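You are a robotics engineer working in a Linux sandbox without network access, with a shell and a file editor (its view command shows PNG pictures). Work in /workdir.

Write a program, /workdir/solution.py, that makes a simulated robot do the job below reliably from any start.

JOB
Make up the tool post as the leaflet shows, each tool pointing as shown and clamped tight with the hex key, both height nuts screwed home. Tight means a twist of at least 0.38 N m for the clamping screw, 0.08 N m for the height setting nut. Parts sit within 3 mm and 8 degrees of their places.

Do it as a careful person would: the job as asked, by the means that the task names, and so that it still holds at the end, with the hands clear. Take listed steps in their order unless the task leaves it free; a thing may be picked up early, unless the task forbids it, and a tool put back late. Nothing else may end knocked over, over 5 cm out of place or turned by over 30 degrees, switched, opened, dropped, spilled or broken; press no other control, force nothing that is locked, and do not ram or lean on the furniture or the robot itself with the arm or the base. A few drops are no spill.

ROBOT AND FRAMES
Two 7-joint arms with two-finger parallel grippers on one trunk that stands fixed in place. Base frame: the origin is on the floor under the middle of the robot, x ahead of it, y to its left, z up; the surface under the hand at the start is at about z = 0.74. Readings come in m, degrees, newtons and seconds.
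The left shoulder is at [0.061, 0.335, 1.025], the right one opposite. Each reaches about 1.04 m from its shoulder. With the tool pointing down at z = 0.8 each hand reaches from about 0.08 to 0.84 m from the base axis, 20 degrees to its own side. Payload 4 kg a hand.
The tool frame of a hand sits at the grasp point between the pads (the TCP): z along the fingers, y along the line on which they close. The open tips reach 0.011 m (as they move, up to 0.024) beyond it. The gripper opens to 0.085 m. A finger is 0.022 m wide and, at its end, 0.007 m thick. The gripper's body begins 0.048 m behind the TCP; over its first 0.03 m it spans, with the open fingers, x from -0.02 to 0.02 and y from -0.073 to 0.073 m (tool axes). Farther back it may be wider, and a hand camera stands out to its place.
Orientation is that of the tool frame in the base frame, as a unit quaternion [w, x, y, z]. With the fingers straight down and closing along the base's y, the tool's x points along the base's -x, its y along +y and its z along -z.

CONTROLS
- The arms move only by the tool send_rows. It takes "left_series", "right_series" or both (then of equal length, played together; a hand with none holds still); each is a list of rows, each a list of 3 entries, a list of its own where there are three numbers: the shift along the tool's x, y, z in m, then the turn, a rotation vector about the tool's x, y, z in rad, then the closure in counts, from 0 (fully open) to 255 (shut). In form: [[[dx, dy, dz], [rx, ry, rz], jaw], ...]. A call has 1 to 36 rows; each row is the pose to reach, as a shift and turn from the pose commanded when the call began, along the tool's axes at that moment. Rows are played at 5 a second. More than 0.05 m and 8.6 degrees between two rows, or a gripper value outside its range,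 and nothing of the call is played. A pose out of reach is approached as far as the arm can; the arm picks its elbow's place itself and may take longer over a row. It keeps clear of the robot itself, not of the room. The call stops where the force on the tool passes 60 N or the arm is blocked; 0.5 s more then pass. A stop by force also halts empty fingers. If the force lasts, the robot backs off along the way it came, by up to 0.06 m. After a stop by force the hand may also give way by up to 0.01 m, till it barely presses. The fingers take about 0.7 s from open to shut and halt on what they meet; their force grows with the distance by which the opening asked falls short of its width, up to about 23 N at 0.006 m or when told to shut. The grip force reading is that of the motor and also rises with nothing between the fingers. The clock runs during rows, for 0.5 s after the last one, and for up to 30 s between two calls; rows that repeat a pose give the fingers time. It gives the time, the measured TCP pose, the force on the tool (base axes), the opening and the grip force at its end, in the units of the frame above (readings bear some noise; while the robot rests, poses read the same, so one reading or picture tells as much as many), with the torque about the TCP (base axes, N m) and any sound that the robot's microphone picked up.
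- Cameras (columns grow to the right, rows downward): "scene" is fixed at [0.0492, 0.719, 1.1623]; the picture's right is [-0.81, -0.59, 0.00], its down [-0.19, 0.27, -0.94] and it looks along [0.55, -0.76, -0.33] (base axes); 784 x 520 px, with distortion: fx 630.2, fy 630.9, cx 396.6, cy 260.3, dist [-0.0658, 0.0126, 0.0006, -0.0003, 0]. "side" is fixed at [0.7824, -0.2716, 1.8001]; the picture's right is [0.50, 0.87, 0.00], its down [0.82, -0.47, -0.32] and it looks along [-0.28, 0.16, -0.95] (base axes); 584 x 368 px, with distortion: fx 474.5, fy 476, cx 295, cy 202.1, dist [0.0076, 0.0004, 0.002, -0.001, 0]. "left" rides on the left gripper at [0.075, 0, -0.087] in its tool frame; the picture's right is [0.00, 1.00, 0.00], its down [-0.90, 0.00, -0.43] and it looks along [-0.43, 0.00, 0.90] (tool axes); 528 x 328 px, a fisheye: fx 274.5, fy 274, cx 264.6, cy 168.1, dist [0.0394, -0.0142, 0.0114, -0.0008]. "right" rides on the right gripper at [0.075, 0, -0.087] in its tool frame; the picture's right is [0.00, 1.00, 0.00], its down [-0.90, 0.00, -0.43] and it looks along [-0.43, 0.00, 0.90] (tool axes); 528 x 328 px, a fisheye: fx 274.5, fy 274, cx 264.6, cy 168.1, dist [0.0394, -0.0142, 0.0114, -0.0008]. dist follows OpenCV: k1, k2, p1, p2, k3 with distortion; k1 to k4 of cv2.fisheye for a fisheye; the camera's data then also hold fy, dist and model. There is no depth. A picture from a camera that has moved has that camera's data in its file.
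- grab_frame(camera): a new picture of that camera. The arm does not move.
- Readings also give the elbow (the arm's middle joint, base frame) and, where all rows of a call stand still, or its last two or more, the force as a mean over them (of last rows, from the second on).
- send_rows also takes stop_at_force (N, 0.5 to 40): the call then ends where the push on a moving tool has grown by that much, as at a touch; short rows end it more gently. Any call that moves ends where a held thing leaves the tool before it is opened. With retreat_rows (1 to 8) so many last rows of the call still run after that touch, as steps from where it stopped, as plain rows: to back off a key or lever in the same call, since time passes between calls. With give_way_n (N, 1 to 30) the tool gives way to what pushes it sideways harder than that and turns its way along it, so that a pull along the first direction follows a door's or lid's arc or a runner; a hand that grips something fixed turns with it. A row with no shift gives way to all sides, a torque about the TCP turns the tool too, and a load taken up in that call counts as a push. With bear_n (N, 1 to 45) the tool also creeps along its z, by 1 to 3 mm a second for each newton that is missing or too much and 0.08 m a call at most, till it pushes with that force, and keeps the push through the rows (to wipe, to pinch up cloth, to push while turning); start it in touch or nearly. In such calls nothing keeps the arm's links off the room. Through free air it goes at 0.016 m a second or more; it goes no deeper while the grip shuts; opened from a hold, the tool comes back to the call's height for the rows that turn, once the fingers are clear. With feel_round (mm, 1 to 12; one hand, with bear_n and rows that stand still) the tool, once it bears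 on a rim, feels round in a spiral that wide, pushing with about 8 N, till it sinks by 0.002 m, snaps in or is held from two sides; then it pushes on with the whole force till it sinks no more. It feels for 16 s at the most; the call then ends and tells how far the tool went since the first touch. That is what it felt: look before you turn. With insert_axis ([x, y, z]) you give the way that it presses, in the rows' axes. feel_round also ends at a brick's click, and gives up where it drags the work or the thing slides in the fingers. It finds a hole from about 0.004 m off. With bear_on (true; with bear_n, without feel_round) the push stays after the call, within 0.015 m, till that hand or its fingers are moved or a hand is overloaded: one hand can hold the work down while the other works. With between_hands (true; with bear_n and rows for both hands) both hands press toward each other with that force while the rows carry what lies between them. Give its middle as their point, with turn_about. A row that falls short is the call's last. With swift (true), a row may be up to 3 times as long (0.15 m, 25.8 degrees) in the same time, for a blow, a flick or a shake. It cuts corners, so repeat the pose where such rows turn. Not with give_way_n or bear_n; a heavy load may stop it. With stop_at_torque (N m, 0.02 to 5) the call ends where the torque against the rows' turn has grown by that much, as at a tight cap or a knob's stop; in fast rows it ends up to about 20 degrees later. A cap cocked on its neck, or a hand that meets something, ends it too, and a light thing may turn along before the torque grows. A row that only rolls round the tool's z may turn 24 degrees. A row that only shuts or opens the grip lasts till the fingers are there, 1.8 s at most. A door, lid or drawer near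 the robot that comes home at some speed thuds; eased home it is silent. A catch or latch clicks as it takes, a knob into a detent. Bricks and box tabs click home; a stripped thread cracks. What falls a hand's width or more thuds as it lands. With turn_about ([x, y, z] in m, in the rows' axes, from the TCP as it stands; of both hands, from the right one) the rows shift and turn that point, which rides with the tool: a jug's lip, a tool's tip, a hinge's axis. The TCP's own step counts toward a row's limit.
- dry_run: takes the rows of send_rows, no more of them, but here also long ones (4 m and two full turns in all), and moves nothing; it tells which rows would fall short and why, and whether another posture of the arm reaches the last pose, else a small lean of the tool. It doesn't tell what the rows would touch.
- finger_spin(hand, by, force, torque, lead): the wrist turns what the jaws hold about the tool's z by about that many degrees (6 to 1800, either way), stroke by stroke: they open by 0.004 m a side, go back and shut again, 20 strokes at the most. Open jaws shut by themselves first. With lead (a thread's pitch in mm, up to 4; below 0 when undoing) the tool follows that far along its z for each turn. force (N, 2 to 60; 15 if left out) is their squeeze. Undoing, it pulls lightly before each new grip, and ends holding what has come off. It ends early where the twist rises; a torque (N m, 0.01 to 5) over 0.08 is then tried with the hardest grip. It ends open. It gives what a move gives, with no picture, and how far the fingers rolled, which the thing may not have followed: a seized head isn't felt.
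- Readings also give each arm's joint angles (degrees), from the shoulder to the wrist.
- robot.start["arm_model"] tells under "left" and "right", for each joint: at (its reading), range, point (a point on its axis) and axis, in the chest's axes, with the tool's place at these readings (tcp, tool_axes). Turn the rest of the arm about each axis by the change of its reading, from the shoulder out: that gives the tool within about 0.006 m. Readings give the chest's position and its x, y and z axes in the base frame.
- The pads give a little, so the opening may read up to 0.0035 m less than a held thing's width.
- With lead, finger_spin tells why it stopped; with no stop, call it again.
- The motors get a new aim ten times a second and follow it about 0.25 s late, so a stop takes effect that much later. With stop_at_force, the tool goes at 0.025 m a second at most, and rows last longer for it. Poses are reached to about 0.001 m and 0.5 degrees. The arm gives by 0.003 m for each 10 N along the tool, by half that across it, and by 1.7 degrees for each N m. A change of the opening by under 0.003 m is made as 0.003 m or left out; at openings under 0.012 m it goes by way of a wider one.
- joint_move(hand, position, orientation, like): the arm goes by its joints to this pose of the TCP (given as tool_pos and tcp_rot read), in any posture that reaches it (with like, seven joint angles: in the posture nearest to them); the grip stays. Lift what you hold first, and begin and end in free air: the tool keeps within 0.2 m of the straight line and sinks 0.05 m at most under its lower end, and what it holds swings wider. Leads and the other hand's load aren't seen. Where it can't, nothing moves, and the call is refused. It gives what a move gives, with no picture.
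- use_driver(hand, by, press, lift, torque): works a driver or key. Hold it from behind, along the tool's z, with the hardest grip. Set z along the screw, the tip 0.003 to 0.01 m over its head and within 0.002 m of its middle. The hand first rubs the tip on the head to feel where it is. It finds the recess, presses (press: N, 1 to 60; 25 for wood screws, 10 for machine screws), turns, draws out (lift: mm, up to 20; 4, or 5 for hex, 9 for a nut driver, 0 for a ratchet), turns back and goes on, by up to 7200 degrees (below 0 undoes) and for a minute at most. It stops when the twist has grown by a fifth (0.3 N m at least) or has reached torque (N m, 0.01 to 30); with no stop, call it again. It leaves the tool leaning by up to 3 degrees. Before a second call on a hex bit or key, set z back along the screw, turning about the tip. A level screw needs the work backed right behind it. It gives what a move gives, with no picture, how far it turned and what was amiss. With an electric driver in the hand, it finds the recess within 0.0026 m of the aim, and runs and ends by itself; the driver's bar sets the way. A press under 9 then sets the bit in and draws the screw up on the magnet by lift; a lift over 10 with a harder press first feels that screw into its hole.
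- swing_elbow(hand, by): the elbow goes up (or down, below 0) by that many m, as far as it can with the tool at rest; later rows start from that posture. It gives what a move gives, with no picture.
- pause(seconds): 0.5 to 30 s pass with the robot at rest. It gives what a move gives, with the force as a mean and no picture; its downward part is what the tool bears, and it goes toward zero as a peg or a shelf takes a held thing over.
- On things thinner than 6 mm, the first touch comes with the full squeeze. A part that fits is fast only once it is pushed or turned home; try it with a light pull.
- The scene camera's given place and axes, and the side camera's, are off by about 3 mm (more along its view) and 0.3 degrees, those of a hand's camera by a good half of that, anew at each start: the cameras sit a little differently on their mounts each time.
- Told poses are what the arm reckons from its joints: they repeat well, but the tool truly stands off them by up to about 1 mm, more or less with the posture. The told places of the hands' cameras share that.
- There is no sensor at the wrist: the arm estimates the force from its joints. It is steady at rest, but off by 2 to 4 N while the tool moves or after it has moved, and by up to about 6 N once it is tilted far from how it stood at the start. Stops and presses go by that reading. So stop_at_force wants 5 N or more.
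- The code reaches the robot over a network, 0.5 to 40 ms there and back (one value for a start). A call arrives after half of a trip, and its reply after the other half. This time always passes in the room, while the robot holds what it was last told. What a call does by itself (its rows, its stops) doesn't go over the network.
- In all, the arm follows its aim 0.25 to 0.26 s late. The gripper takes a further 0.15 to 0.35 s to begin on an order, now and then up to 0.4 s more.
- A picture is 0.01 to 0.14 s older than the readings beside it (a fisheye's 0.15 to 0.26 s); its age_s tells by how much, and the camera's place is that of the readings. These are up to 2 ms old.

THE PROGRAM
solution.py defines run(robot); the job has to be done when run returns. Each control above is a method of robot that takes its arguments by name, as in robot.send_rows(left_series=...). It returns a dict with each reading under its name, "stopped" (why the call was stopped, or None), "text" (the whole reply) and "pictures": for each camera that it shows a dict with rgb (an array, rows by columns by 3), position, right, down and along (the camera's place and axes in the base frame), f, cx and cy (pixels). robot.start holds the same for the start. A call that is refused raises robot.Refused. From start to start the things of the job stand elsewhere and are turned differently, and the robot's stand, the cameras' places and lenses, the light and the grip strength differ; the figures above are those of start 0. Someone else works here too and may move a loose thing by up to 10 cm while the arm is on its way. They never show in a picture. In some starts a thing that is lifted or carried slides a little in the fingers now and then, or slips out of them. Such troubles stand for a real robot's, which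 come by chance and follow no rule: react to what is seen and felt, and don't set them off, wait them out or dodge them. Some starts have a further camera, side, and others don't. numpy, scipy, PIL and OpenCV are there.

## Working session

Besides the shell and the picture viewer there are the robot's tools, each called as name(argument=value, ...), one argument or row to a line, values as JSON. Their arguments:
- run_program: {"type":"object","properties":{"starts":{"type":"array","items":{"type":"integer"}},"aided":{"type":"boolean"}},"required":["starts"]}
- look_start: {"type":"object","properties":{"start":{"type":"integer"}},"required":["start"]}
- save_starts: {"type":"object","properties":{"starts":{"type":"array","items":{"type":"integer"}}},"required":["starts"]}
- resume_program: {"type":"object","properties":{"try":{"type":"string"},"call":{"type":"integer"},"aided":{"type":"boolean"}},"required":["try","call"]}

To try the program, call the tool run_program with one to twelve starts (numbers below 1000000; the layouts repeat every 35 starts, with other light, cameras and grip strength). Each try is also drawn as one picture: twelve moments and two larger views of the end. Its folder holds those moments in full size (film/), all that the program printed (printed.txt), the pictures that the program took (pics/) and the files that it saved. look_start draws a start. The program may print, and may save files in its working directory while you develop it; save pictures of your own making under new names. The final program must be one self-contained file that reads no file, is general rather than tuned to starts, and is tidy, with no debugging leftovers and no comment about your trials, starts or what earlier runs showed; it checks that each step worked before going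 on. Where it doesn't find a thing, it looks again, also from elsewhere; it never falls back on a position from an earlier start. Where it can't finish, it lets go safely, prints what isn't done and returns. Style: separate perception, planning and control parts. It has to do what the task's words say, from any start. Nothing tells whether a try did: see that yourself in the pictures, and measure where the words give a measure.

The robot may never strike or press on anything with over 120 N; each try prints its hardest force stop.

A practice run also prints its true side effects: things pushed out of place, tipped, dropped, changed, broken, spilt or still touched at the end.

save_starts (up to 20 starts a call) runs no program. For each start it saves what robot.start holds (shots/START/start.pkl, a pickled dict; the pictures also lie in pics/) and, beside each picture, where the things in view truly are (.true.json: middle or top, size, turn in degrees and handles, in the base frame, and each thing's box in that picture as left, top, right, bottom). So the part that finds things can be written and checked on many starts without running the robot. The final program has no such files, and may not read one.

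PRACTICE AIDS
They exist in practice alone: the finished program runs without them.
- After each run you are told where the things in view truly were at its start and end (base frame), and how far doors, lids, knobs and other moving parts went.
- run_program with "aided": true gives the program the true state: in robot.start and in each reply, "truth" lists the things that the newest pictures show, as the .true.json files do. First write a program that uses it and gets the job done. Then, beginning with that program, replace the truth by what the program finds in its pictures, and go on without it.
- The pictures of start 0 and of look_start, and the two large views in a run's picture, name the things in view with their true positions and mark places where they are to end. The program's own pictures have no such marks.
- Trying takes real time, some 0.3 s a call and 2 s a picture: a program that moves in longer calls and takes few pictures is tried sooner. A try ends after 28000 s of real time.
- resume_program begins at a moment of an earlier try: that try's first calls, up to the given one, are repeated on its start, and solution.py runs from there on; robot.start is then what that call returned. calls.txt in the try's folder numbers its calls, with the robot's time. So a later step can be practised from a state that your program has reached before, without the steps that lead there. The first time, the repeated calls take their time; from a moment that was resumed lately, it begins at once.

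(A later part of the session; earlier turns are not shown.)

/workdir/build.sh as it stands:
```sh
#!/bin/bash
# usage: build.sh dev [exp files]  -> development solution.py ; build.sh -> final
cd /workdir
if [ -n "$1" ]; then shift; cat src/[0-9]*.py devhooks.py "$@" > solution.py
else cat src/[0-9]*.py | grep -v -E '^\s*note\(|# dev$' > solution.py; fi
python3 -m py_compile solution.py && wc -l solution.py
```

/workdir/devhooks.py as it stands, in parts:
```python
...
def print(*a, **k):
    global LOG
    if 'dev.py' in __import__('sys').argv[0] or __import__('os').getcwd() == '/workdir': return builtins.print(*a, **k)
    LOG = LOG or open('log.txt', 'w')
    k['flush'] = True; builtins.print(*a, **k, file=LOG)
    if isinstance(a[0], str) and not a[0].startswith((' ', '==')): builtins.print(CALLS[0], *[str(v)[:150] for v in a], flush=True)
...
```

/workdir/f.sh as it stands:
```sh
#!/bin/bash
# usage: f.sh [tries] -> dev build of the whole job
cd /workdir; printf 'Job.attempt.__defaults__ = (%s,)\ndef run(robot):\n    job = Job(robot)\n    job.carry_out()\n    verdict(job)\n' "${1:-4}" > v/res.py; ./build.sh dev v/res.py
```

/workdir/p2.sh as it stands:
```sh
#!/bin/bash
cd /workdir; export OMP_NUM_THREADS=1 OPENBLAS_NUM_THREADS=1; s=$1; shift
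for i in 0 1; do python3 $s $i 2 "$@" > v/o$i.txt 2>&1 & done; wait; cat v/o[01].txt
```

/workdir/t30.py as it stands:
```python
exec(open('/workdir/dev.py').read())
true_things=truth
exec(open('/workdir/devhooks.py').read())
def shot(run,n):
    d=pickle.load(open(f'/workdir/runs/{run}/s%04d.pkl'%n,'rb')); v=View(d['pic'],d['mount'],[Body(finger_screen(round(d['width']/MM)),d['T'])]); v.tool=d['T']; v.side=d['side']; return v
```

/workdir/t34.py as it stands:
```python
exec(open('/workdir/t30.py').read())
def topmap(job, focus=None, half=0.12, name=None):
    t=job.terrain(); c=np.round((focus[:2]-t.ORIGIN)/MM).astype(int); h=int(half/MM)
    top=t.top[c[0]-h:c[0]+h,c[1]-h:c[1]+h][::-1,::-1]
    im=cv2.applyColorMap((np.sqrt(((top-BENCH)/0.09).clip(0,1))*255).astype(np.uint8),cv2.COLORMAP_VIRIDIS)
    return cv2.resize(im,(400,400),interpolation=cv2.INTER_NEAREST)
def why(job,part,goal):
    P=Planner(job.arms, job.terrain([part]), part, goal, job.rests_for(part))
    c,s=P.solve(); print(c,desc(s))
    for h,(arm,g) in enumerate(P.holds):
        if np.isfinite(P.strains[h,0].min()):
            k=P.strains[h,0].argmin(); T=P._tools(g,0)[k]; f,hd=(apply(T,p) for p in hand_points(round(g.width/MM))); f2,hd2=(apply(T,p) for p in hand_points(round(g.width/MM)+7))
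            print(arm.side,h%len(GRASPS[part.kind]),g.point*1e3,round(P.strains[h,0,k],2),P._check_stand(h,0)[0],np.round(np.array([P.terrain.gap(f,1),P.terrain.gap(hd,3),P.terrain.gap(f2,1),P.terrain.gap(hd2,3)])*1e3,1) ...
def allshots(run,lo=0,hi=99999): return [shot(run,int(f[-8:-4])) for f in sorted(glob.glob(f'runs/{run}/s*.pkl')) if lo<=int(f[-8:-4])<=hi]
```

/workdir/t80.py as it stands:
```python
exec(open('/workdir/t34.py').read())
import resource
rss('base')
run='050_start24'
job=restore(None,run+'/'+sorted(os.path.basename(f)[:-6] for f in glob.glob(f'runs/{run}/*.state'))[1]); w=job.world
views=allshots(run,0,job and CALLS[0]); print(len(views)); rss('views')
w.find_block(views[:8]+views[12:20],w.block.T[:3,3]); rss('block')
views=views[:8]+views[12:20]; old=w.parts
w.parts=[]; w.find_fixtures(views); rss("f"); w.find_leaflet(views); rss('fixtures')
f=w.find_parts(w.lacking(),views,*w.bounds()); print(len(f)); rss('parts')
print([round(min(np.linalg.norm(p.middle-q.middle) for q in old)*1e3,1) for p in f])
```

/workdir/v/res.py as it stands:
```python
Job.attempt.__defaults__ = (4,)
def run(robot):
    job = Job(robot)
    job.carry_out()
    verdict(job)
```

```bash
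cd /workdir && ./f.sh && time python3 t80.py 2>&1 | tail -12; head -30 t52.py; (time ./p2.sh t52.py) 2>&1 | cut -c1-200 | tail -30
```

```text
3515 solution.py
base 95 95 1
24
views 162 162 2
block 257 215 4
f 268 215 8
fixtures 268 215 11
15
parts 320 225 61
[np.float64(1.0), np.float64(2.2), np.float64(1.2), np.float64(1.0), np.float64(1.6), np.float64(2.0), np.float64(0.7), np.float64(0.7), np.float64(1.4), np.float64(1.0), np.float64(1.7), np.float64(0.6), np.float64(1.0), np.float64(1.7), np.float64(1.3)]
# dataset of small parts that do not stand in sockets: builds cached cases
exec(open('/workdir/t34.py').read())
def survey_case(run):
    k=int(run.split('start')[1])
    if os.path.exists(f'runs/{run}/end.state'): job=restore(None,run+'/end'); ns=job.numbers
    else:
        sts=sorted(glob.glob(f'runs/{run}/c*.state')); sts=[s for s in sts if int(s[-10:-6])>0]
        if not sts: return None
        job=restore(None,sts[0][5:-6]); ns=[int(f[-8:-4]) for f in sorted(glob.glob(f'runs/{run}/s*.pkl')) if int(f[-8:-4])<=int(sts[0][-10:-6])]
        ns=ns[:8]+ns[12:20]
    views=[]
    for n in ns:
        v=shot(run,n); v.arm=job.arms[v.side=='right']; v.T=v.told@v.arm.mount; views.append(v)
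    return job,views,true_things(k)
def cases(runs):
    for run in runs:
        try: c=survey_case(run)
        except Exception as e: print(run,'skip',repr(e)[:80]); continue
        if not c: continue
        job,views,T=c; w=job.world
        if w.home is None: continue
        for t in T:
            kind=next((k for k in (SCREWS,SPINDLES,NUTS) if k.name in t['name']),None)
            if kind and t['tilt']>5: yield run,w,views,kind,np.array(t['centre']),t['tilt']
    for state,lo,hi,true in (('046_start6/c0478',479,510,[0.71,-0.218,0.754]),('046_start6/c0573',574,605,[0.714,-0.2155,0.754]),('046_start6/c0768',769,854,[0.64,0.339,0.745]),('046_start6/c0768',855,944,[0.64,0.339,0.745])):
        if runs[0].endswith('1'): yield state,restore(None,state).world,allshots('046_start6',lo,hi),SCREWS,np.array(true),81
RUNS=["039_start11","039_start2","039_start3","039_start6","040_start35","040_start36","040_start38","040_start45","040_start51","041_start1","041_start3","041_start4","041_start5","041_start6","041_start7","041_start2"]
if __name__=='__main__':
    if len(sys.argv)>3: exec(open(sys.argv[3]).read())
    for run,w,views,kind,true,tilt in cases(RUNS[int(sys.argv[1])::int(sys.argv[2])]):
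ok  039_start2 screw [ 0.6  -0.28  0.75] 81 108 [0.4 1.  0.3] 81 0.66 t0.3
ok  039_start2 screw [0.63 0.3  0.75] 81 115 [0.4 0.9 0.2] 82 0.59 t0.3
ok  039_start2 screw [0.58 0.37 0.74] 81 139 [ 0.1  2.4 -0.1] 81 0.49 t1.4
ok  039_start6 screw [ 0.67 -0.24  0.75] 81 97 [-0.5  1.4  1. ] 82 0.53 t1.4
ok  039_start6 screw [ 0.59 -0.37  0.74] 80 120 [-0.7  2.5  0.2] 83 0.51 t1.3
ok  039_start6 screw [0.64 0.34 0.74] 80 145 [1.2 2.3 0.6] 83 0.48 t1.3
ok  040_start36 screw [ 0.63 -0.22  0.75] 81 111 [0.4 0.1 0.2] 82 0.57 t0.3
ok  040_start36 screw [ 0.61 -0.29  0.75] 81 108 [0.5 0.5 0.4] 82 0.6 t0.3
ok  040_start36 screw [0.6  0.2  0.75] 81 69 [ 0.7 -1.5  0.5] 82 0.57 t0.3
ok  040_start36 screw [0.61 0.28 0.75] 81 104 [ 1.1 -0.8  0.4] 83 0.59 t0.5
ok  040_start36 nut [0.69 0.34 0.75] 98 193 [ 0.7 -1.3  0.1] 97 0.61 t0.6
ok  041_start1 screw [ 0.63 -0.22  0.75] 81 133 [0.1 0.5 0.3] 82 0.6 t0.4
ok  041_start1 screw [ 0.61 -0.29  0.75] 81 117 [0.3 0.5 0.1] 82 0.61 t0.4
ok  041_start1 screw [0.6  0.2  0.75] 81 108 [-0.4  0.5  0.5] 83 0.6 t0.4
ok  041_start1 screw [0.61 0.28 0.75] 81 103 [-0.6  1.2  0.9] 81 0.63 t0.3
ok  041_start1 nut [0.69 0.34 0.75] 98 192 [-1.6  0.9  0.7] 98 0.58 t0.5
ok  041_start4 screw [ 0.62 -0.24  0.75] 81 95 [-0.9 -0.8  0.1] 82 0.54 t1.0
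ok  041_start4 screw [ 0.57 -0.26  0.75] 81 84 [-0.8  0.1  0.5] 82 0.57 t0.4
ok  041_start4 screw [0.61 0.3  0.75] 81 87 [-0.7  0.   0. ] 82 0.61 t0.4
ok  041_start6 screw [ 0.67 -0.24  0.75] 81 87 [-0.6  1.6  0.4] 83 0.56 t0.7
ok  041_start6 screw [ 0.59 -0.37  0.74] 80 106 [-0.7  2.4  0.3] 82 0.52 t0.9
ok  041_start6 screw [0.64 0.34 0.74] 80 154 [0.8 1.7 0.1] 82 0.43 t0.8
ok  041_start2 spindle [ 0.68 -0.33  0.75] 82 192 [ 1.2  1.2 -0.4] 83 0.61 t0.5
ok  041_start2 screw [ 0.6  -0.28  0.75] 81 125 [0.6 1.  0.2] 82 0.66 t0.4
ok  041_start2 screw [0.63 0.3  0.75] 81 121 [0.2 0.9 0.2] 82 0.58 t0.3
ok  041_start2 screw [0.58 0.37 0.74] 81 147 [-0.2  2.3 -0. ] 82 0.49 t1.2

real	1m18.516s
user	2m25.370s
sys	0m1.224s
real	0m41.586s
user	0m59.793s
sys	0m1.146s
```

```bash
cd /workdir && ./build.sh && cp solution.py v/final_053.py && rm -rf v/src_053 && cp -r src v/src_053 && free -m && df -h /workdir | tail -1
```

```text
3320 solution.py
               total        used        free      shared  buff/cache   available
Mem:            3984         408        3200          13         663        3576
Swap:              0           0           0
/dev/vda        252G   14G   68G  17% /
```

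run_program(
  starts=[72,73,75,76,78,80,82,87,89,92],
)

```text
start 72: the program ran to its end; ended at 2745 s after 1043 calls; force stops 0; side effects: none; picture: runs/053_start72/film.png
truly, at the start (base frame, m): locking plunger middle [0.528, -0.249, 0.757], turned 73.0 degrees; cam spindle middle [0.676, -0.327, 0.75], turned -90.0 degrees; spare tool holder middle [0.496, -0.087, 0.768], turned 83.0 degrees; spare turning tool middle [0.467, -0.183, 0.746], turned -13.0 degrees; locking plunger middle [0.54, 0.389, 0.748], turned 61.0 degrees; cam spindle middle [0.578, 0.232, 0.773], turned 5.0 degrees; spare tool holder middle [0.654, 0.199, 0.777], turned 50.0 degrees; spare turning tool middle [0.462, 0.17, 0.746], turned -121.0 degrees; clamping screw middle [0.58, -0.22, 0.765], turned -90.0 degrees; clamping screw middle [0.599, -0.284, 0.754], turned 21.0 degrees; height setting nut middle [0.535, 0.073, 0.755], turned -27.0 degrees; clamping screw middle [0.634, 0.299, 0.754], turned 13.0 degrees; clamping screw middle [0.583, 0.369, 0.745], turned 66.0 degrees; height setting nut middle [0.484, 0.412, 0.755], turned -77.0 degrees; first holder board middle [0.605, -0.215, 0.759], turned -90.0 degrees; large hex key middle [0.459, 0.052, 0.759], turned -87.0 degrees
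truly, at the end (base frame, m): locking plunger middle [0.652, -0.011, 0.793], turned 88.0 degrees; cam spindle middle [0.653, 0.008, 0.81], turned 88.0 degrees; spare tool holder middle [0.652, -0.031, 0.798], turned -91.0 degrees; spare turning tool middle [0.646, -0.037, 0.786], turned -91.0 degrees; locking plunger middle [0.654, 0.07, 0.793], turned 88.0 degrees; cam spindle middle [0.653, 0.051, 0.81], turned 88.0 degrees; spare tool holder middle [0.655, 0.09, 0.798], turned 89.0 degrees; spare turning tool middle [0.664, 0.096, 0.786], turned 89.0 degrees; clamping screw middle [0.626, -0.038, 0.806], turned -89.0 degrees; clamping screw middle [0.678, -0.04, 0.806], turned -108.0 degrees; height setting nut middle [0.652, -0.027, 0.832], turned 28.0 degrees; clamping screw middle [0.629, 0.099, 0.806], turned 43.0 degrees; clamping screw middle [0.681, 0.097, 0.806], turned -92.0 degrees; height setting nut middle [0.654, 0.086, 0.832], turned 47.0 degrees; yellow duster middle [0.568, -0.695, 0.759], its own corners [[0.671, -0.775, 0.756], [0.604, -0.677, 0.743], [0.565, -0.539, 0.741], [0.485, -0.784, 0.741]], 35% lying open; second holder board middle [0.602, 0.261, 0.759], turned -97.0 degrees
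fit the near left screw: the fingers did not get hold of the screw
The tool post is made up.

start 73: the program ran to its end; ended at 2834 s after 1111 calls; force stops 0; side effects: none; picture: runs/053_start73/film.png
truly, at the start (base frame, m): locking plunger middle [0.532, -0.022, 0.748], turned 33.0 degrees; cam spindle middle [0.597, 0.202, 0.762], turned -5.0 degrees; spare tool holder middle [0.431, -0.235, 0.768], turned -130.0 degrees; spare turning tool middle [0.65, -0.148, 0.755], turned -170.0 degrees; locking plunger middle [0.54, 0.033, 0.748], turned -126.0 degrees; cam spindle middle [0.622, 0.359, 0.771], turned -169.0 degrees; spare tool holder middle [0.674, 0.247, 0.777], turned 101.0 degrees; spare turning tool middle [0.531, 0.438, 0.746], turned 75.0 degrees; clamping screw middle [0.6, -0.124, 0.754], turned -28.0 degrees; clamping screw middle [0.564, -0.208, 0.754], turned -24.0 degrees; height setting nut middle [0.757, -0.282, 0.755], turned 79.0 degrees; clamping screw middle [0.58, 0.33, 0.765], turned -90.0 degrees; clamping screw middle [0.632, 0.44, 0.745], turned -101.0 degrees; height setting nut middle [0.428, 0.338, 0.755], turned -60.0 degrees; second holder board middle [0.605, 0.325, 0.759], turned -90.0 degrees; large hex key middle [0.457, 0.06, 0.759], turned -79.0 degrees
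truly, at the end (base frame, m): locking plunger middle [0.652, 0.039, 0.793], turned -91.0 degrees; cam spindle middle [0.653, 0.059, 0.81], turned 28.0 degrees; spare tool holder middle [0.652, 0.02, 0.798], turned -91.0 degrees; spare turning tool middle [0.644, 0.013, 0.786], turned -91.0 degrees; locking plunger middle [0.654, 0.121, 0.793], turned -91.0 degrees; cam spindle middle [0.653, 0.101, 0.81], turned 88.0 degrees; spare tool holder middle [0.654, 0.141, 0.798], turned 88.0 degrees; spare turning tool middle [0.661, 0.148, 0.786], turned 89.0 degrees; clamping screw middle [0.677, 0.011, 0.806], turned -105.0 degrees; clamping screw middle [0.625, 0.012, 0.806], turned -169.0 degrees; height setting nut middle [0.652, 0.024, 0.832], turned -140.0 degrees; clamping screw middle [0.629, 0.15, 0.806], turned -122.0 degrees; clamping screw middle [0.681, 0.148, 0.806], turned 94.0 degrees; height setting nut middle [0.654, 0.137, 0.832], turned -24.0 degrees; yellow duster middle [0.568, -0.645, 0.759], its own corners [[0.672, -0.724, 0.756], [0.605, -0.627, 0.743], [0.565, -0.488, 0.741], [0.485, -0.733, 0.741]], 35% lying open; second holder board middle [0.605, 0.325, 0.759], turned -90.0 degrees
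fit the far right screw: a screw is not where it should be
The tool post is made up.

start 75: the program ran to its end; ended at 5934 s after 2024 calls; force stops 0; side effects: none; picture: runs/053_start75/film.png
truly, at the start (base frame, m): locking plunger middle [0.683, -0.145, 0.748], turned 31.0 degrees; cam spindle middle [0.397, 0.131, 0.762], turned 125.0 degrees; spare tool holder middle [0.436, -0.086, 0.768], turned -112.0 degrees; spare turning tool middle [0.618, -0.263, 0.755], turned -102.0 degrees; locking plunger middle [0.518, 0.002, 0.748], turned 98.0 degrees; cam spindle middle [0.53, 0.225, 0.773], turned -90.0 degrees; spare tool holder middle [0.615, 0.231, 0.777], turned 90.0 degrees; spare turning tool middle [0.415, 0.301, 0.752], turned -64.0 degrees; clamping screw middle [0.53, -0.22, 0.765], turned -90.0 degrees; clamping screw middle [0.547, -0.323, 0.745], turned -18.0 degrees; height setting nut middle [0.518, -0.378, 0.755], turned 37.0 degrees; clamping screw middle [0.53, 0.28, 0.765], turned -90.0 degrees; clamping screw middle [0.523, 0.386, 0.745], turned 6.0 degrees; height setting nut middle [0.711, 0.14, 0.755], turned 62.0 degrees; large hex key middle [0.418, 0.033, 0.759], turned -92.0 degrees; hex key rest middle [0.418, 0.033, 0.748], turned -92.0 degrees
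truly, at the end (base frame, m): locking plunger middle [0.605, 0.071, 0.793], turned 90.0 degrees; cam spindle middle [0.605, 0.01, 0.81], turned 91.0 degrees; spare tool holder middle [0.605, -0.03, 0.798], turned -91.0 degrees; spare turning tool middle [0.613, 0.097, 0.786], turned 89.0 degrees; locking plunger middle [0.605, -0.011, 0.793], turned -90.0 degrees; cam spindle middle [0.605, 0.051, 0.81], turned -90.0 degrees; spare tool holder middle [0.605, 0.091, 0.798], turned 89.0 degrees; spare turning tool middle [0.595, -0.037, 0.786], turned -91.0 degrees; clamping screw middle [0.63, -0.039, 0.806], turned -4.0 degrees; clamping screw middle [0.578, -0.038, 0.806], turned 97.0 degrees; height setting nut middle [0.518, -0.378, 0.755], turned 37.0 degrees; clamping screw middle [0.579, 0.1, 0.806], turned -169.0 degrees; clamping screw middle [0.631, 0.099, 0.806], turned 75.0 degrees; height setting nut middle [0.711, 0.14, 0.755], turned 62.0 degrees; yellow duster middle [0.518, -0.695, 0.759], its own corners [[0.622, -0.774, 0.756], [0.555, -0.677, 0.743], [0.515, -0.539, 0.741], [0.435, -0.783, 0.741]], 35% lying open; second holder board middle [0.555, 0.275, 0.759], turned -90.0 degrees
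fit the left plunger: a plunger is not where it should be
fit the right holder: a holder is not where it should be
fit the left tool: a tool is not where it should be
fit the far right screw: the screw did not run down its thread
tighten the near left screw: the key did not get into the screw
tighten the near left screw: the key did not get into the screw
tighten the near left screw: the key did not get into the screw
tighten the near left screw: the key did not get into the screw
tighten the near left screw: the key did not get into the screw
tighten the far right screw: the key did not get into the screw
tighten the far right screw: the key did not get into the screw
tighten the far right screw: the key did not get into the screw
tighten the far right screw: the key did not get into the screw
tighten the far right screw: the key did not get into the screw
tighten the far right screw: the key did not get into the screw
tighten the far right screw: the key did not get into the screw
tighten the far right screw: the key did not get into the screw
tighten the far right screw: the key did not get into the screw
tighten the far right screw: the key did not get into the screw
Not done: tighten the far right screw, tighten the near right screw, put the key back, fit the left nut, fit the right nut, check the left spindle, check the right spindle, put the block back

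start 76: the program ran to its end; ended at 2894 s after 1130 calls; force stops 0; side effects: none; picture: runs/053_start76/film.png
truly, at the start (base frame, m): locking plunger middle [0.805, -0.119, 0.748], turned 136.0 degrees; cam spindle middle [0.564, -0.309, 0.771], turned 31.0 degrees; spare tool holder middle [0.682, -0.178, 0.777], turned 13.0 degrees; spare turning tool middle [0.569, -0.165, 0.754], turned 91.0 degrees; locking plunger middle [0.767, 0.105, 0.748], turned 170.0 degrees; cam spindle middle [0.63, 0.175, 0.773], turned -90.0 degrees; spare tool holder middle [0.56, 0.191, 0.777], turned 22.0 degrees; spare turning tool middle [0.756, 0.323, 0.746], turned 78.0 degrees; clamping screw middle [0.672, -0.244, 0.754], turned -1.0 degrees; clamping screw middle [0.593, -0.367, 0.745], turned -172.0 degrees; height setting nut middle [0.611, -0.062, 0.755], turned -175.0 degrees; clamping screw middle [0.63, 0.23, 0.765], turned -90.0 degrees; clamping screw middle [0.64, 0.339, 0.745], turned 86.0 degrees; height setting nut middle [0.487, 0.156, 0.755], turned 45.0 degrees; first holder board middle [0.649, -0.256, 0.759], turned -89.0 degrees; large hex key middle [0.521, -0.021, 0.759], turned -64.0 degrees
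truly, at the end (base frame, m): locking plunger middle [0.698, -0.063, 0.793], turned -91.0 degrees; cam spindle middle [0.698, -0.043, 0.81], turned -30.0 degrees; spare tool holder middle [0.698, -0.082, 0.798], turned -90.0 degrees; spare turning tool middle [0.689, -0.089, 0.786], turned -90.0 degrees; locking plunger middle [0.699, 0.019, 0.793], turned 89.0 degrees; cam spindle middle [0.699, -0.001, 0.81], turned -91.0 degrees; spare tool holder middle [0.7, 0.038, 0.798], turned 89.0 degrees; spare turning tool middle [0.709, 0.046, 0.786], turned 91.0 degrees; clamping screw middle [0.723, -0.091, 0.806], turned -106.0 degrees; clamping screw middle [0.671, -0.09, 0.806], turned -91.0 degrees; height setting nut middle [0.698, -0.078, 0.832], turned -115.0 degrees; clamping screw middle [0.674, 0.047, 0.806], turned -166.0 degrees; clamping screw middle [0.726, 0.046, 0.806], turned 86.0 degrees; height setting nut middle [0.699, 0.034, 0.832], turned -144.0 degrees; yellow duster middle [0.618, -0.745, 0.759], its own corners [[0.722, -0.824, 0.756], [0.655, -0.727, 0.743], [0.615, -0.588, 0.741], [0.535, -0.833, 0.741]], 35% lying open
The tool post is made up.

start 78: the program ran to its end; ended at 3091 s after 1114 calls; force stops 0; side effects: none; picture: runs/053_start78/film.png
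truly, at the start (base frame, m): locking plunger middle [0.705, -0.237, 0.757], turned 6.0 degrees; cam spindle middle [0.49, -0.123, 0.762], turned -35.0 degrees; spare tool holder middle [0.715, -0.17, 0.777], turned -90.0 degrees; spare turning tool middle [0.57, -0.074, 0.746], turned -120.0 degrees; locking plunger middle [0.77, 0.472, 0.748], turned -151.0 degrees; cam spindle middle [0.63, 0.225, 0.773], turned -90.0 degrees; spare tool holder middle [0.554, 0.16, 0.768], turned -74.0 degrees; spare turning tool middle [0.779, 0.372, 0.746], turned -164.0 degrees; clamping screw middle [0.63, -0.22, 0.765], turned -90.0 degrees; clamping screw middle [0.631, -0.326, 0.745], turned -165.0 degrees; height setting nut middle [0.71, -0.296, 0.764], turned 139.0 degrees; clamping screw middle [0.674, 0.263, 0.754], turned -106.0 degrees; clamping screw middle [0.658, 0.324, 0.754], turned 170.0 degrees; height setting nut middle [0.549, 0.318, 0.764], turned -18.0 degrees; large hex key middle [0.507, 0.042, 0.759], turned -105.0 degrees; hex key rest middle [0.507, 0.042, 0.748], turned -105.0 degrees
truly, at the end (base frame, m): locking plunger middle [0.7, -0.009, 0.793], turned -90.0 degrees; cam spindle middle [0.7, 0.011, 0.81], turned -151.0 degrees; spare tool holder middle [0.699, -0.028, 0.798], turned -90.0 degrees; spare turning tool middle [0.691, -0.035, 0.786], turned -90.0 degrees; locking plunger middle [0.7, 0.072, 0.793], turned 90.0 degrees; cam spindle middle [0.699, 0.053, 0.81], turned -90.0 degrees; spare tool holder middle [0.699, 0.091, 0.798], turned 90.0 degrees; spare turning tool middle [0.707, 0.099, 0.786], turned 90.0 degrees; clamping screw middle [0.725, -0.037, 0.806], turned -90.0 degrees; clamping screw middle [0.673, -0.037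, 0.806], turned -106.0 degrees; height setting nut middle [0.699, -0.024, 0.832], turned -124.0 degrees; clamping screw middle [0.725, 0.099, 0.806], turned 103.0 degrees; clamping screw middle [0.673, 0.099, 0.806], turned 73.0 degrees; height setting nut middle [0.699, 0.087, 0.832], turned 93.0 degrees; yellow duster middle [0.618, -0.695, 0.759], its own corners [[0.722, -0.774, 0.756], [0.655, -0.677, 0.743], [0.615, -0.538, 0.741], [0.535, -0.783, 0.741]], 35% lying open
The tool post is made up.

start 80: the program ran to its end; ended at 3140 s after 1073 calls; force stops 0; side effects: none; picture: runs/053_start80/film.png
truly, at the start (base frame, m): locking plunger middle [0.687, 0.152, 0.748], turned -160.0 degrees; cam spindle middle [0.527, -0.182, 0.762], turned -44.0 degrees; spare tool holder middle [0.687, -0.404, 0.768], turned 109.0 degrees; spare turning tool middle [0.606, -0.096, 0.746], turned 71.0 degrees; locking plunger middle [0.887, 0.347, 0.748], turned -8.0 degrees; cam spindle middle [0.639, 0.242, 0.773], turned 75.0 degrees; spare tool holder middle [0.775, 0.436, 0.768], turned 167.0 degrees; spare turning tool middle [0.488, 0.17, 0.746], turned -20.0 degrees; clamping screw middle [0.63, -0.22, 0.765], turned -90.0 degrees; clamping screw middle [0.63, -0.27, 0.765], turned -90.0 degrees; height setting nut middle [0.482, -0.094, 0.755], turned 94.0 degrees; clamping screw middle [0.63, 0.28, 0.765], turned -90.0 degrees; clamping screw middle [0.63, 0.33, 0.765], turned -90.0 degrees; height setting nut middle [0.526, 0.363, 0.755], turned 25.0 degrees; large hex key middle [0.53, 0.023, 0.759], turned -64.0 degrees; hex key rest middle [0.53, 0.023, 0.748], turned -64.0 degrees
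truly, at the end (base frame, m): locking plunger middle [0.704, 0.072, 0.793], turned 90.0 degrees; cam spindle middle [0.704, 0.011, 0.81], turned -29.0 degrees; spare tool holder middle [0.704, -0.029, 0.798], turned -89.0 degrees; spare turning tool middle [0.696, -0.036, 0.786], turned -89.0 degrees; locking plunger middle [0.704, -0.01, 0.793], turned 90.0 degrees; cam spindle middle [0.704, 0.053, 0.81], turned -90.0 degrees; spare tool holder middle [0.704, 0.091, 0.798], turned 91.0 degrees; spare turning tool middle [0.712, 0.1, 0.786], turned 92.0 degrees; clamping screw middle [0.73, -0.037, 0.806], turned 170.0 degrees; clamping screw middle [0.678, -0.037, 0.806], turned 160.0 degrees; height setting nut middle [0.704, -0.025, 0.832], turned -134.0 degrees; clamping screw middle [0.678, 0.099, 0.806], turned 151.0 degrees; clamping screw middle [0.73, 0.1, 0.806], turned 122.0 degrees; height setting nut middle [0.704, 0.087, 0.832], turned 82.0 degrees; yellow duster middle [0.618, -0.695, 0.759], its own corners [[0.721, -0.775, 0.756], [0.654, -0.677, 0.743], [0.615, -0.539, 0.741], [0.535, -0.784, 0.741]], 35% lying open
fit the left plunger: a plunger is not where it should be
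The tool post is made up.

start 82: the program ran to its end; ended at 2901 s after 1092 calls; force stops 0; side effects: none; picture: runs/053_start82/film.png
truly, at the start (base frame, m): locking plunger middle [0.526, -0.358, 0.748], turned 89.0 degrees; cam spindle middle [0.654, -0.287, 0.771], turned -29.0 degrees; spare tool holder middle [0.647, -0.163, 0.777], turned 20.0 degrees; spare turning tool middle [0.605, -0.325, 0.746], turned -90.0 degrees; locking plunger middle [0.442, 0.313, 0.748], turned 94.0 degrees; cam spindle middle [0.58, 0.225, 0.773], turned -90.0 degrees; spare tool holder middle [0.433, 0.226, 0.768], turned -17.0 degrees; spare turning tool middle [0.546, 0.148, 0.751], turned 10.0 degrees; clamping screw middle [0.58, -0.22, 0.765], turned -90.0 degrees; clamping screw middle [0.585, -0.283, 0.754], turned 123.0 degrees; height setting nut middle [0.868, -0.228, 0.755], turned 180.0 degrees; clamping screw middle [0.58, 0.28, 0.765], turned -90.0 degrees; clamping screw middle [0.614, 0.3, 0.754], turned -30.0 degrees; height setting nut middle [0.697, 0.335, 0.764], turned -154.0 degrees; first holder board middle [0.605, -0.215, 0.759], turned -90.0 degrees; large hex key middle [0.475, 0.009, 0.759], turned -85.0 degrees
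truly, at the end (base frame, m): locking plunger middle [0.655, -0.011, 0.793], turned 90.0 degrees; cam spindle middle [0.655, 0.009, 0.81], turned -30.0 degrees; spare tool holder middle [0.655, -0.03, 0.798], turned -90.0 degrees; spare turning tool middle [0.648, -0.037, 0.786], turned -88.0 degrees; locking plunger middle [0.655, 0.071, 0.793], turned 90.0 degrees; cam spindle middle [0.655, 0.051, 0.81], turned -90.0 degrees; spare tool holder middle [0.655, 0.091, 0.798], turned 90.0 degrees; spare turning tool middle [0.663, 0.098, 0.786], turned 89.0 degrees; clamping screw middle [0.681, -0.038, 0.806], turned -28.0 degrees; clamping screw middle [0.629, -0.038, 0.806], turned -102.0 degrees; height setting nut middle [0.655, -0.026, 0.832], turned -64.0 degrees; clamping screw middle [0.681, 0.099, 0.806], turned -93.0 degrees; clamping screw middle [0.629, 0.099, 0.806], turned 78.0 degrees; height setting nut middle [0.655, 0.087, 0.832], turned -1.0 degrees; yellow duster middle [0.568, -0.695, 0.759], its own corners [[0.672, -0.774, 0.756], [0.605, -0.677, 0.743], [0.565, -0.538, 0.741], [0.485, -0.783, 0.741]], 35% lying open; second holder board middle [0.605, 0.275, 0.759], turned -90.0 degrees
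fit the left spindle: a spindle is not where it should be
fit the right holder: a holder is not where it should be
The tool post is made up.

start 87: the program ran to its end; ended at 3004 s after 1228 calls; force stops 0; side effects: none; picture: runs/053_start87/film.png
truly, at the start (base frame, m): locking plunger middle [0.629, 0.144, 0.748], turned 146.0 degrees; cam spindle middle [0.665, -0.053, 0.762], turned -2.0 degrees; spare tool holder middle [0.61, -0.16, 0.777], turned 32.0 degrees; spare turning tool middle [0.775, -0.298, 0.755], turned -144.0 degrees; locking plunger middle [0.533, 0.344, 0.748], turned 133.0 degrees; cam spindle middle [0.68, 0.225, 0.773], turned -90.0 degrees; spare tool holder middle [0.78, 0.223, 0.777], turned 128.0 degrees; spare turning tool middle [0.534, 0.16, 0.746], turned 44.0 degrees; clamping screw middle [0.681, -0.211, 0.765], turned -93.0 degrees; clamping screw middle [0.692, -0.313, 0.745], turned 132.0 degrees; height setting nut middle [0.531, -0.142, 0.755], turned -160.0 degrees; clamping screw middle [0.68, 0.28, 0.765], turned -90.0 degrees; clamping screw middle [0.716, 0.293, 0.754], turned -72.0 degrees; height setting nut middle [0.811, 0.451, 0.755], turned 157.0 degrees; large hex key middle [0.586, 0.019, 0.759], turned -90.0 degrees; hex key rest middle [0.586, 0.019, 0.748], turned -90.0 degrees
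truly, at the end (base frame, m): locking plunger middle [0.751, 0.072, 0.793], turned 90.0 degrees; cam spindle middle [0.751, 0.01, 0.81], turned -151.0 degrees; spare tool holder middle [0.751, -0.029, 0.798], turned -91.0 degrees; spare turning tool middle [0.742, -0.036, 0.786], turned -92.0 degrees; locking plunger middle [0.751, -0.009, 0.793], turned 90.0 degrees; cam spindle middle [0.751, 0.052, 0.81], turned -90.0 degrees; spare tool holder middle [0.751, 0.091, 0.798], turned 89.0 degrees; spare turning tool middle [0.76, 0.1, 0.786], turned 90.0 degrees; clamping screw middle [0.777, -0.038, 0.806], turned -89.0 degrees; clamping screw middle [0.725, -0.037, 0.806], turned -86.0 degrees; height setting nut middle [0.751, -0.025, 0.832], turned -35.0 degrees; clamping screw middle [0.725, 0.1, 0.806], turned -105.0 degrees; clamping screw middle [0.777, 0.099, 0.806], turned 107.0 degrees; height setting nut middle [0.751, 0.087, 0.832], turned 56.0 degrees; yellow duster middle [0.668, -0.695, 0.759], its own corners [[0.772, -0.774, 0.756], [0.705, -0.677, 0.743], [0.665, -0.538, 0.741], [0.585, -0.783, 0.741]], 35% lying open
fit the left tool: the tool does not lie in its place
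fit the left tool: the tool does not lie in its place
The tool post is made up.

start 89: the program ran to its end; ended at 2967 s after 1173 calls; force stops 0; side effects: none; picture: runs/053_start89/film.png
truly, at the start (base frame, m): locking plunger middle [0.539, -0.022, 0.748], turned -7.0 degrees; cam spindle middle [0.65, -0.055, 0.762], turned 68.0 degrees; spare tool holder middle [0.809, -0.058, 0.775], turned 52.0 degrees; spare turning tool middle [0.571, -0.201, 0.753], turned 94.0 degrees; locking plunger middle [0.751, 0.199, 0.748], turned -105.0 degrees; cam spindle middle [0.734, 0.304, 0.771], turned -41.0 degrees; spare tool holder middle [0.566, 0.184, 0.768], turned -84.0 degrees; spare turning tool middle [0.577, 0.304, 0.746], turned 2.0 degrees; clamping screw middle [0.684, -0.16, 0.765], turned -92.0 degrees; clamping screw middle [0.694, -0.244, 0.751], turned -55.0 degrees; height setting nut middle [0.548, -0.125, 0.755], turned 0.0 degrees; clamping screw middle [0.68, 0.33, 0.765], turned -90.0 degrees; clamping screw middle [0.716, 0.388, 0.754], turned -15.0 degrees; height setting nut middle [0.777, 0.245, 0.764], turned 93.0 degrees; large hex key middle [0.58, 0.08, 0.759], turned -90.0 degrees; hex key rest middle [0.58, 0.08, 0.748], turned -90.0 degrees
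truly, at the end (base frame, m): locking plunger middle [0.753, 0.042, 0.793], turned -90.0 degrees; cam spindle middle [0.752, 0.062, 0.81], turned -150.0 degrees; spare tool holder middle [0.752, 0.023, 0.798], turned -90.0 degrees; spare turning tool middle [0.744, 0.017, 0.786], turned -90.0 degrees; locking plunger middle [0.752, 0.123, 0.793], turned 90.0 degrees; cam spindle middle [0.752, 0.104, 0.81], turned -90.0 degrees; spare tool holder middle [0.752, 0.143, 0.798], turned 90.0 degrees; spare turning tool middle [0.76, 0.15, 0.786], turned 89.0 degrees; clamping screw middle [0.779, 0.015, 0.806], turned 60.0 degrees; clamping screw middle [0.727, 0.015, 0.806], turned -169.0 degrees; height setting nut middle [0.752, 0.027, 0.832], turned 101.0 degrees; clamping screw middle [0.726, 0.151, 0.806], turned 78.0 degrees; clamping screw middle [0.778, 0.151, 0.806], turned 71.0 degrees; height setting nut middle [0.752, 0.139, 0.832], turned 124.0 degrees; yellow duster middle [0.668, -0.645, 0.759], its own corners [[0.772, -0.724, 0.756], [0.705, -0.627, 0.743], [0.665, -0.488, 0.741], [0.585, -0.733, 0.741]], 35% lying open
fit the right holder: the hand met something on its way
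fit the right holder: the hand met something on its way
fit the right holder: the hand met something on its way
fit the right holder: a holder is not where it should be
fit the left tool: a tool is not where it should be
fit the near right screw: a screw is not where it should be
The tool post is made up.

start 92: the program ran to its end; ended at 3330 s after 1294 calls; force stops 0; side effects: none; picture: runs/053_start92/film.png
truly, at the start (base frame, m): locking plunger middle [0.651, -0.139, 0.748], turned 172.0 degrees; cam spindle middle [0.622, -0.261, 0.771], turned -133.0 degrees; spare tool holder middle [0.524, -0.275, 0.768], turned 30.0 degrees; spare turning tool middle [0.715, -0.383, 0.746], turned -74.0 degrees; locking plunger middle [0.575, -0.143, 0.748], turned 93.0 degrees; cam spindle middle [0.725, 0.261, 0.771], turned 43.0 degrees; spare tool holder middle [0.795, 0.117, 0.774], turned 51.0 degrees; spare turning tool middle [0.616, 0.121, 0.752], turned 113.0 degrees; clamping screw middle [0.68, -0.27, 0.765], turned -90.0 degrees; clamping screw middle [0.658, -0.302, 0.754], turned -43.0 degrees; height setting nut middle [0.657, 0.05, 0.755], turned 69.0 degrees; clamping screw middle [0.729, 0.191, 0.754], turned 30.0 degrees; clamping screw middle [0.68, 0.28, 0.765], turned -90.0 degrees; height setting nut middle [0.78, 0.268, 0.764], turned -81.0 degrees; large hex key middle [0.576, -0.004, 0.759], turned -87.0 degrees; hex key rest middle [0.576, -0.004, 0.748], turned -87.0 degrees
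truly, at the end (base frame, m): locking plunger middle [0.754, 0.017, 0.793], turned -91.0 degrees; cam spindle middle [0.753, -0.045, 0.81], turned 89.0 degrees; spare tool holder middle [0.752, -0.084, 0.798], turned -91.0 degrees; spare turning tool middle [0.747, -0.091, 0.786], turned -89.0 degrees; locking plunger middle [0.753, -0.065, 0.793], turned 89.0 degrees; cam spindle middle [0.754, -0.003, 0.81], turned 28.0 degrees; spare tool holder middle [0.755, 0.036, 0.798], turned 88.0 degrees; spare turning tool middle [0.765, 0.042, 0.786], turned 89.0 degrees; clamping screw middle [0.778, -0.093, 0.806], turned -140.0 degrees; clamping screw middle [0.726, -0.092, 0.806], turned -107.0 degrees; height setting nut middle [0.753, -0.08, 0.832], turned 86.0 degrees; clamping screw middle [0.781, 0.044, 0.806], turned 77.0 degrees; clamping screw middle [0.729, 0.045, 0.806], turned -173.0 degrees; height setting nut middle [0.755, 0.032, 0.832], turned -86.0 degrees; yellow duster middle [0.668, -0.745, 0.759], its own corners [[0.772, -0.824, 0.756], [0.705, -0.727, 0.743], [0.665, -0.588, 0.741], [0.585, -0.833, 0.741]], 35% lying open
fit the right plunger: a plunger is not where it should be
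fit the right holder: the holder did not go in
fit the right holder: the holder did not go in
fit the left tool: a tool is not where it should be
fit the near right screw: there is no free way for the hand
The tool post is made up.
```

```bash
cd /workdir && ls runs/053_start75 && ls runs/053_start75/pics | wc -l && ls runs/053_start75/pics | tail -5 && tail -5 runs/053_start75/calls.txt | cut -c1-400; ls runs/053_start75/film
```

```text
calls.txt
film
film.png
pics
printed.txt
solution.py
636
960_left.png
996_right.json
996_right.png
998_right.json
998_right.png
2020 5926.1 s send_rows
2021 5926.1 s grab_frame
2022 5927.8 s send_rows
2023 5931.7 s send_rows
2024 5933.6 s send_rows
00_0s.png
01_69s.png
02_193s.png
03_372s.png
04_703s.png
05_1098s.png
06_1766s.png
07_2641s.png
08_3808s.png
09_4445s.png
10_5193s.png
11_5934s.png
```

View /workdir/runs/053_start75/film.png

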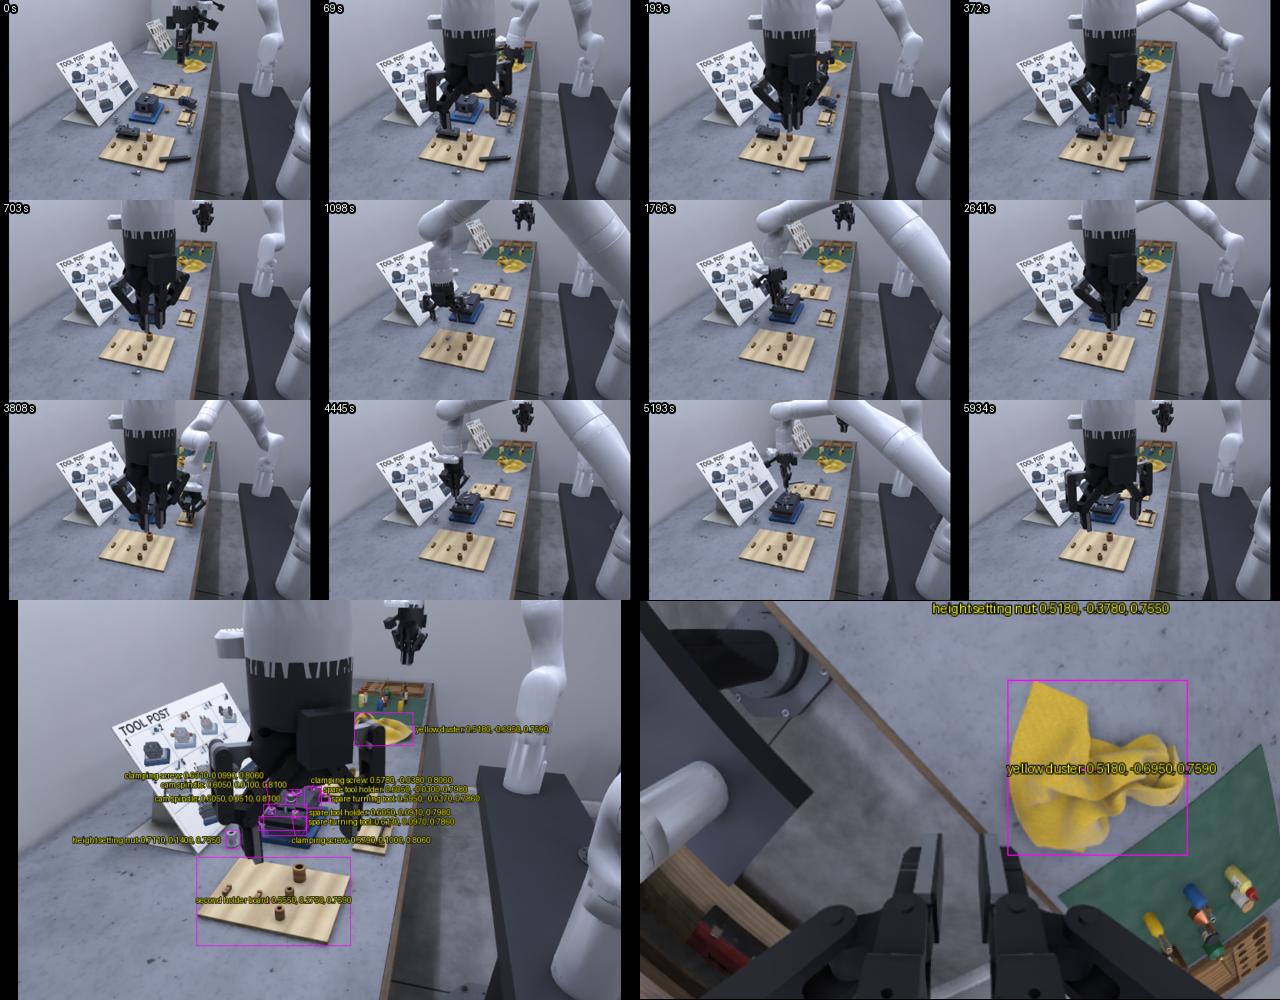

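```bash
cd /workdir && python3 - <<'EOF'
L=[l.split() for l in open('runs/053_start75/calls.txt')]
L=[l for l in L if l[0].isdigit()]
out=[];run=0
for l in L:
    n,t,name=int(l[0]),float(l[1]),l[3]
    if n<480: continue
    if name=='send_rows': run+=1; continue
    out.append(f'({run}) {n}:{name[:4]}@{t:.0f}'); run=0
print(' '.join(out)[:7000])
EOF
cat runs/053_start75/pics/996_right.json; head -3 runs/053_start75/calls.txt; cat t34.py | head -30; cat t44.py
```

```text
(2) 482:grab@732 (3) 486:grab@738 (3) 490:grab@744 (3) 494:grab@750 (17) 512:grab@773 (4) 517:grab@784 (3) 521:grab@789 (3) 525:grab@796 (3) 529:grab@802 (3) 533:grab@808 (6) 540:fing@878 (0) 541:fing@952 (0) 542:fing@1042 (9) 552:grab@1055 (3) 556:grab@1059 (3) 560:grab@1068 (3) 564:grab@1074 (3) 568:grab@1080 (7) 576:grab@1090 (3) 580:grab@1095 (3) 584:grab@1106 (3) 588:grab@1112 (3) 592:grab@1120 (6) 599:grab@1129 (4) 604:fing@1197 (0) 605:fing@1267 (0) 606:fing@1329 (0) 607:fing@1395 (10) 618:grab@1406 (1) 620:fing@1478 (0) 621:fing@1548 (0) 622:fing@1622 (0) 623:fing@1688 (9) 633:grab@1700 (1) 635:fing@1766 (12) 648:grab@1785 (3) 652:grab@1790 (2) 655:grab@1794 (3) 659:grab@1800 (3) 663:grab@1805 (6) 670:fing@1876 (0) 671:fing@1947 (0) 672:fing@2011 (0) 673:fing@2075 (9) 683:grab@2087 (1) 685:fing@2157 (0) 686:fing@2233 (0) 687:fing@2298 (0) 688:fing@2358 (10) 699:grab@2372 (1) 701:fing@2446 (0) 702:fing@2507 (0) 703:fing@2575 (0) 704:fing@2640 (10) 715:grab@2654 (1) 717:fing@2730 (0) 718:fing@2796 (0) 719:fing@2857 (0) 720:fing@2918 (15) 736:grab@2937 (1) 738:fing@3006 (0) 739:fing@3078 (0) 740:fing@3149 (0) 741:fing@3216 (10) 752:grab@3230 (3) 756:grab@3235 (2) 759:grab@3240 (3) 763:grab@3246 (3) 767:grab@3253 (6) 774:grab@3262 (3) 778:grab@3267 (3) 782:grab@3276 (3) 786:grab@3282 (3) 790:grab@3289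 (6) 797:grab@3298 (4) 802:fing@3366 (0) 803:fing@3436 (0) 804:fing@3498 (10) 815:grab@3516 (3) 819:grab@3521 (5) 825:grab@3533 (3) 829:grab@3540 (6) 836:grab@3556 (1) 838:grab@3557 (6) 845:grab@3565 (4) 850:grab@3579 (2) 853:grab@3584 (32) 886:grab@3674 (2) 889:grab@3678 (35) 925:grab@3780 (1) 927:grab@3782 (6) 934:grab@3790 (5) 940:grab@3806 (9) 950:grab@3823 (3) 954:grab@3828 (5) 960:grab@3840 (3) 964:grab@3845 (6) 971:grab@3862 (1) 973:grab@3863 (6) 980:grab@3871 (4) 985:grab@3884 (2) 988:grab@3888 (32) 1021:grab@3978 (2) 1024:grab@3982 (35) 1060:grab@4085 (1) 1062:grab@4087 (6) 1069:grab@4096 (5) 1075:grab@4111 (9) 1085:grab@4127 (3) 1089:grab@4132 (3) 1093:grab@4137 (2) 1096:grab@4140 (2) 1099:grab@4144 (2) 1102:grab@4147 (2) 1105:grab@4150 (2) 1108:grab@4152 (2) 1111:grab@4155 (2) 1114:grab@4158 (4) 1119:grab@4165 (2) 1122:grab@4167 (2) 1125:grab@4170 (2) 1128:grab@4173 (2) 1131:grab@4176 (2) 1134:grab@4179 (2) 1137:grab@4181 (2) 1140:grab@4184 (2) 1143:grab@4190 (3) 1147:grab@4196 (6) 1154:grab@4212 (1) 1156:grab@4214 (6) 1163:grab@4222 (4) 1168:grab@4236 (2) 1171:grab@4241 (32) 1204:grab@4330 (2) 1207:grab@4335 (49) 1257:grab@4421 (2) 1260:grab@4426 (10) 1271:grab@4440 (2) 1274:grab@4445 (42) 1317:grab@4523 (2) 1320:grab@4529 (10) 1331:grab@4543 (2) 1334:grab@4547 (17) 1352:grab@4585 (2) 1355:grab@4590 (28) 1384:grab@4666 (1) 1386:grab@4668 (6) 1393:grab@4676 (5) 1399:grab@4692 (9) 1409:grab@4708 (3) 1413:grab@4712 (5) 1419:grab@4725 (3) 1423:grab@4731 (6) 1430:grab@4747 (1) 1432:grab@4748 (6) 1439:grab@4756 (4) 1444:grab@4771 (2) 1447:grab@4775 (18) 1466:grab@4816 (2) 1469:grab@4821 (35) 1505:grab@4924 (1) 1507:grab@4925 (6) 1514:grab@4933 (5) 1520:grab@4949 (9) 1530:grab@4963 (3) 1534:grab@4968 (3) 1538:grab@4973 (2) 1541:grab@4975 (2) 1544:grab@4978 (2) 1547:grab@4981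 (2) 1550:grab@4984 (2) 1553:grab@4986 (2) 1556:grab@4989 (2) 1559:grab@4991 (4) 1564:grab@4998 (2) 1567:grab@5001 (2) 1570:grab@5004 (2) 1573:grab@5006 (2) 1576:grab@5009 (2) 1579:grab@5011 (2) 1582:grab@5016 (2) 1585:grab@5018 (2) 1588:grab@5024 (3) 1592:grab@5030 (6) 1599:grab@5046 (1) 1601:grab@5047 (6) 1608:grab@5055 (4) 1613:grab@5070 (2) 1616:grab@5074 (32) 1649:grab@5164 (2) 1652:grab@5169 (35) 1688:grab@5272 (1) 1690:grab@5274 (6) 1697:grab@5282 (5) 1703:grab@5297 (10) 1714:grab@5316 (3) 1718:grab@5321 (5) 1724:grab@5334 (3) 1728:grab@5340 (6) 1735:grab@5357 (1) 1737:grab@5358 (6) 1744:grab@5366 (4) 1749:grab@5379 (2) 1752:grab@5384 (32) 1785:grab@5474 (2) 1788:grab@5478 (20) 1809:grab@5529 (1) 1811:grab@5531 (6) 1818:grab@5539 (5) 1824:grab@5554 (9) 1834:grab@5569 (3) 1838:grab@5574 (3) 1842:grab@5579 (2) 1845:grab@5582 (2) 1848:grab@5585 (2) 1851:grab@5587 (2) 1854:grab@5590 (2) 1857:grab@5592 (2) 1860:grab@5595 (2) 1863:grab@5598 (4) 1868:grab@5606 (2) 1871:grab@5609 (2) 1874:grab@5611 (2) 1877:grab@5614 (2) 1880:grab@5616 (2) 1883:grab@5621 (2) 1886:grab@5623 (2) 1889:grab@5626 (2) 1892:grab@5632 (3) 1896:grab@5638 (6) 1903:grab@5654 (1) 1905:grab@5656 (6) 1912:grab@5663 (4) 1917:grab@5678 (2) 1920:grab@5682 (32) 1953:grab@5773 (2) 1956:grab@5777 (35) 1992:grab@5879 (1) 1994:grab@5881 (6) 2001:grab@5889 (5) 2007:grab@5904 (9) 2017:grab@5922 (3) 2021:grab@5926
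{"position": [0.5667, -0.1197, 1.0797], "right": [-0.0453, -0.9048, -0.4234], "down": [-0.8795, -0.1649, 0.4464], "along": [-0.4737, 0.3926, -0.7883], "f": 274.5, "cx": 264.6, "cy": 168.1, "fy": 274.0, "dist": [0.0394, -0.0142, 0.0114, -0.0008], "model": "fisheye", "age_s": 0.228}1 4.5 s send_rows
2 5.6 s send_rows
3 9.8 s send_rows
exec(open('/workdir/t30.py').read())
def topmap(job, focus=None, half=0.12, name=None):
    t=job.terrain(); c=np.round((focus[:2]-t.ORIGIN)/MM).astype(int); h=int(half/MM)
    top=t.top[c[0]-h:c[0]+h,c[1]-h:c[1]+h][::-1,::-1]
    im=cv2.applyColorMap((np.sqrt(((top-BENCH)/0.09).clip(0,1))*255).astype(np.uint8),cv2.COLORMAP_VIRIDIS)
    return cv2.resize(im,(400,400),interpolation=cv2.INTER_NEAREST)
def why(job,part,goal):
    P=Planner(job.arms, job.terrain([part]), part, goal, job.rests_for(part))
    c,s=P.solve(); print(c,desc(s))
    for h,(arm,g) in enumerate(P.holds):
        if np.isfinite(P.strains[h,0].min()):
            k=P.strains[h,0].argmin(); T=P._tools(g,0)[k]; f,hd=(apply(T,p) for p in hand_points(round(g.width/MM))); f2,hd2=(apply(T,p) for p in hand_points(round(g.width/MM)+7))
            print(arm.side,h%len(GRASPS[part.kind]),g.point*1e3,round(P.strains[h,0,k],2),P._check_stand(h,0)[0],np.round(np.array([P.terrain.gap(f,1),P.terrain.gap(hd,3),P.terrain.gap(f2,1),P.terrain.gap(hd2,3)])*1e3,1))
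def allshots(run,lo=0,hi=99999): return [shot(run,int(f[-8:-4])) for f in sorted(glob.glob(f'runs/{run}/s*.pkl')) if lo<=int(f[-8:-4])<=hi]
exec(open('/workdir/t34.py').read())
run=sys.argv[1]; ns=list(map(int,sys.argv[2:])); ims=[]
have=sorted(int(f[-8:-4]) for f in glob.glob(f'runs/{run}/s*.pkl'))
for n in ns:
    n=min(have,key=lambda h:abs(h-n)); im=shot(run,n).rgb[:,:,::-1].copy(); im=(255*(im/255.)**0.75).astype(np.uint8); cv2.putText(im,str(n),(3,14),0,0.5,(0,255,255),1); ims.append(im)
while len(ims)%3: ims.append(ims[0]*0)
cv2.imwrite('v/a.png',np.vstack([np.hstack(ims[i:i+3]) for i in range(0,len(ims),3)]))
```

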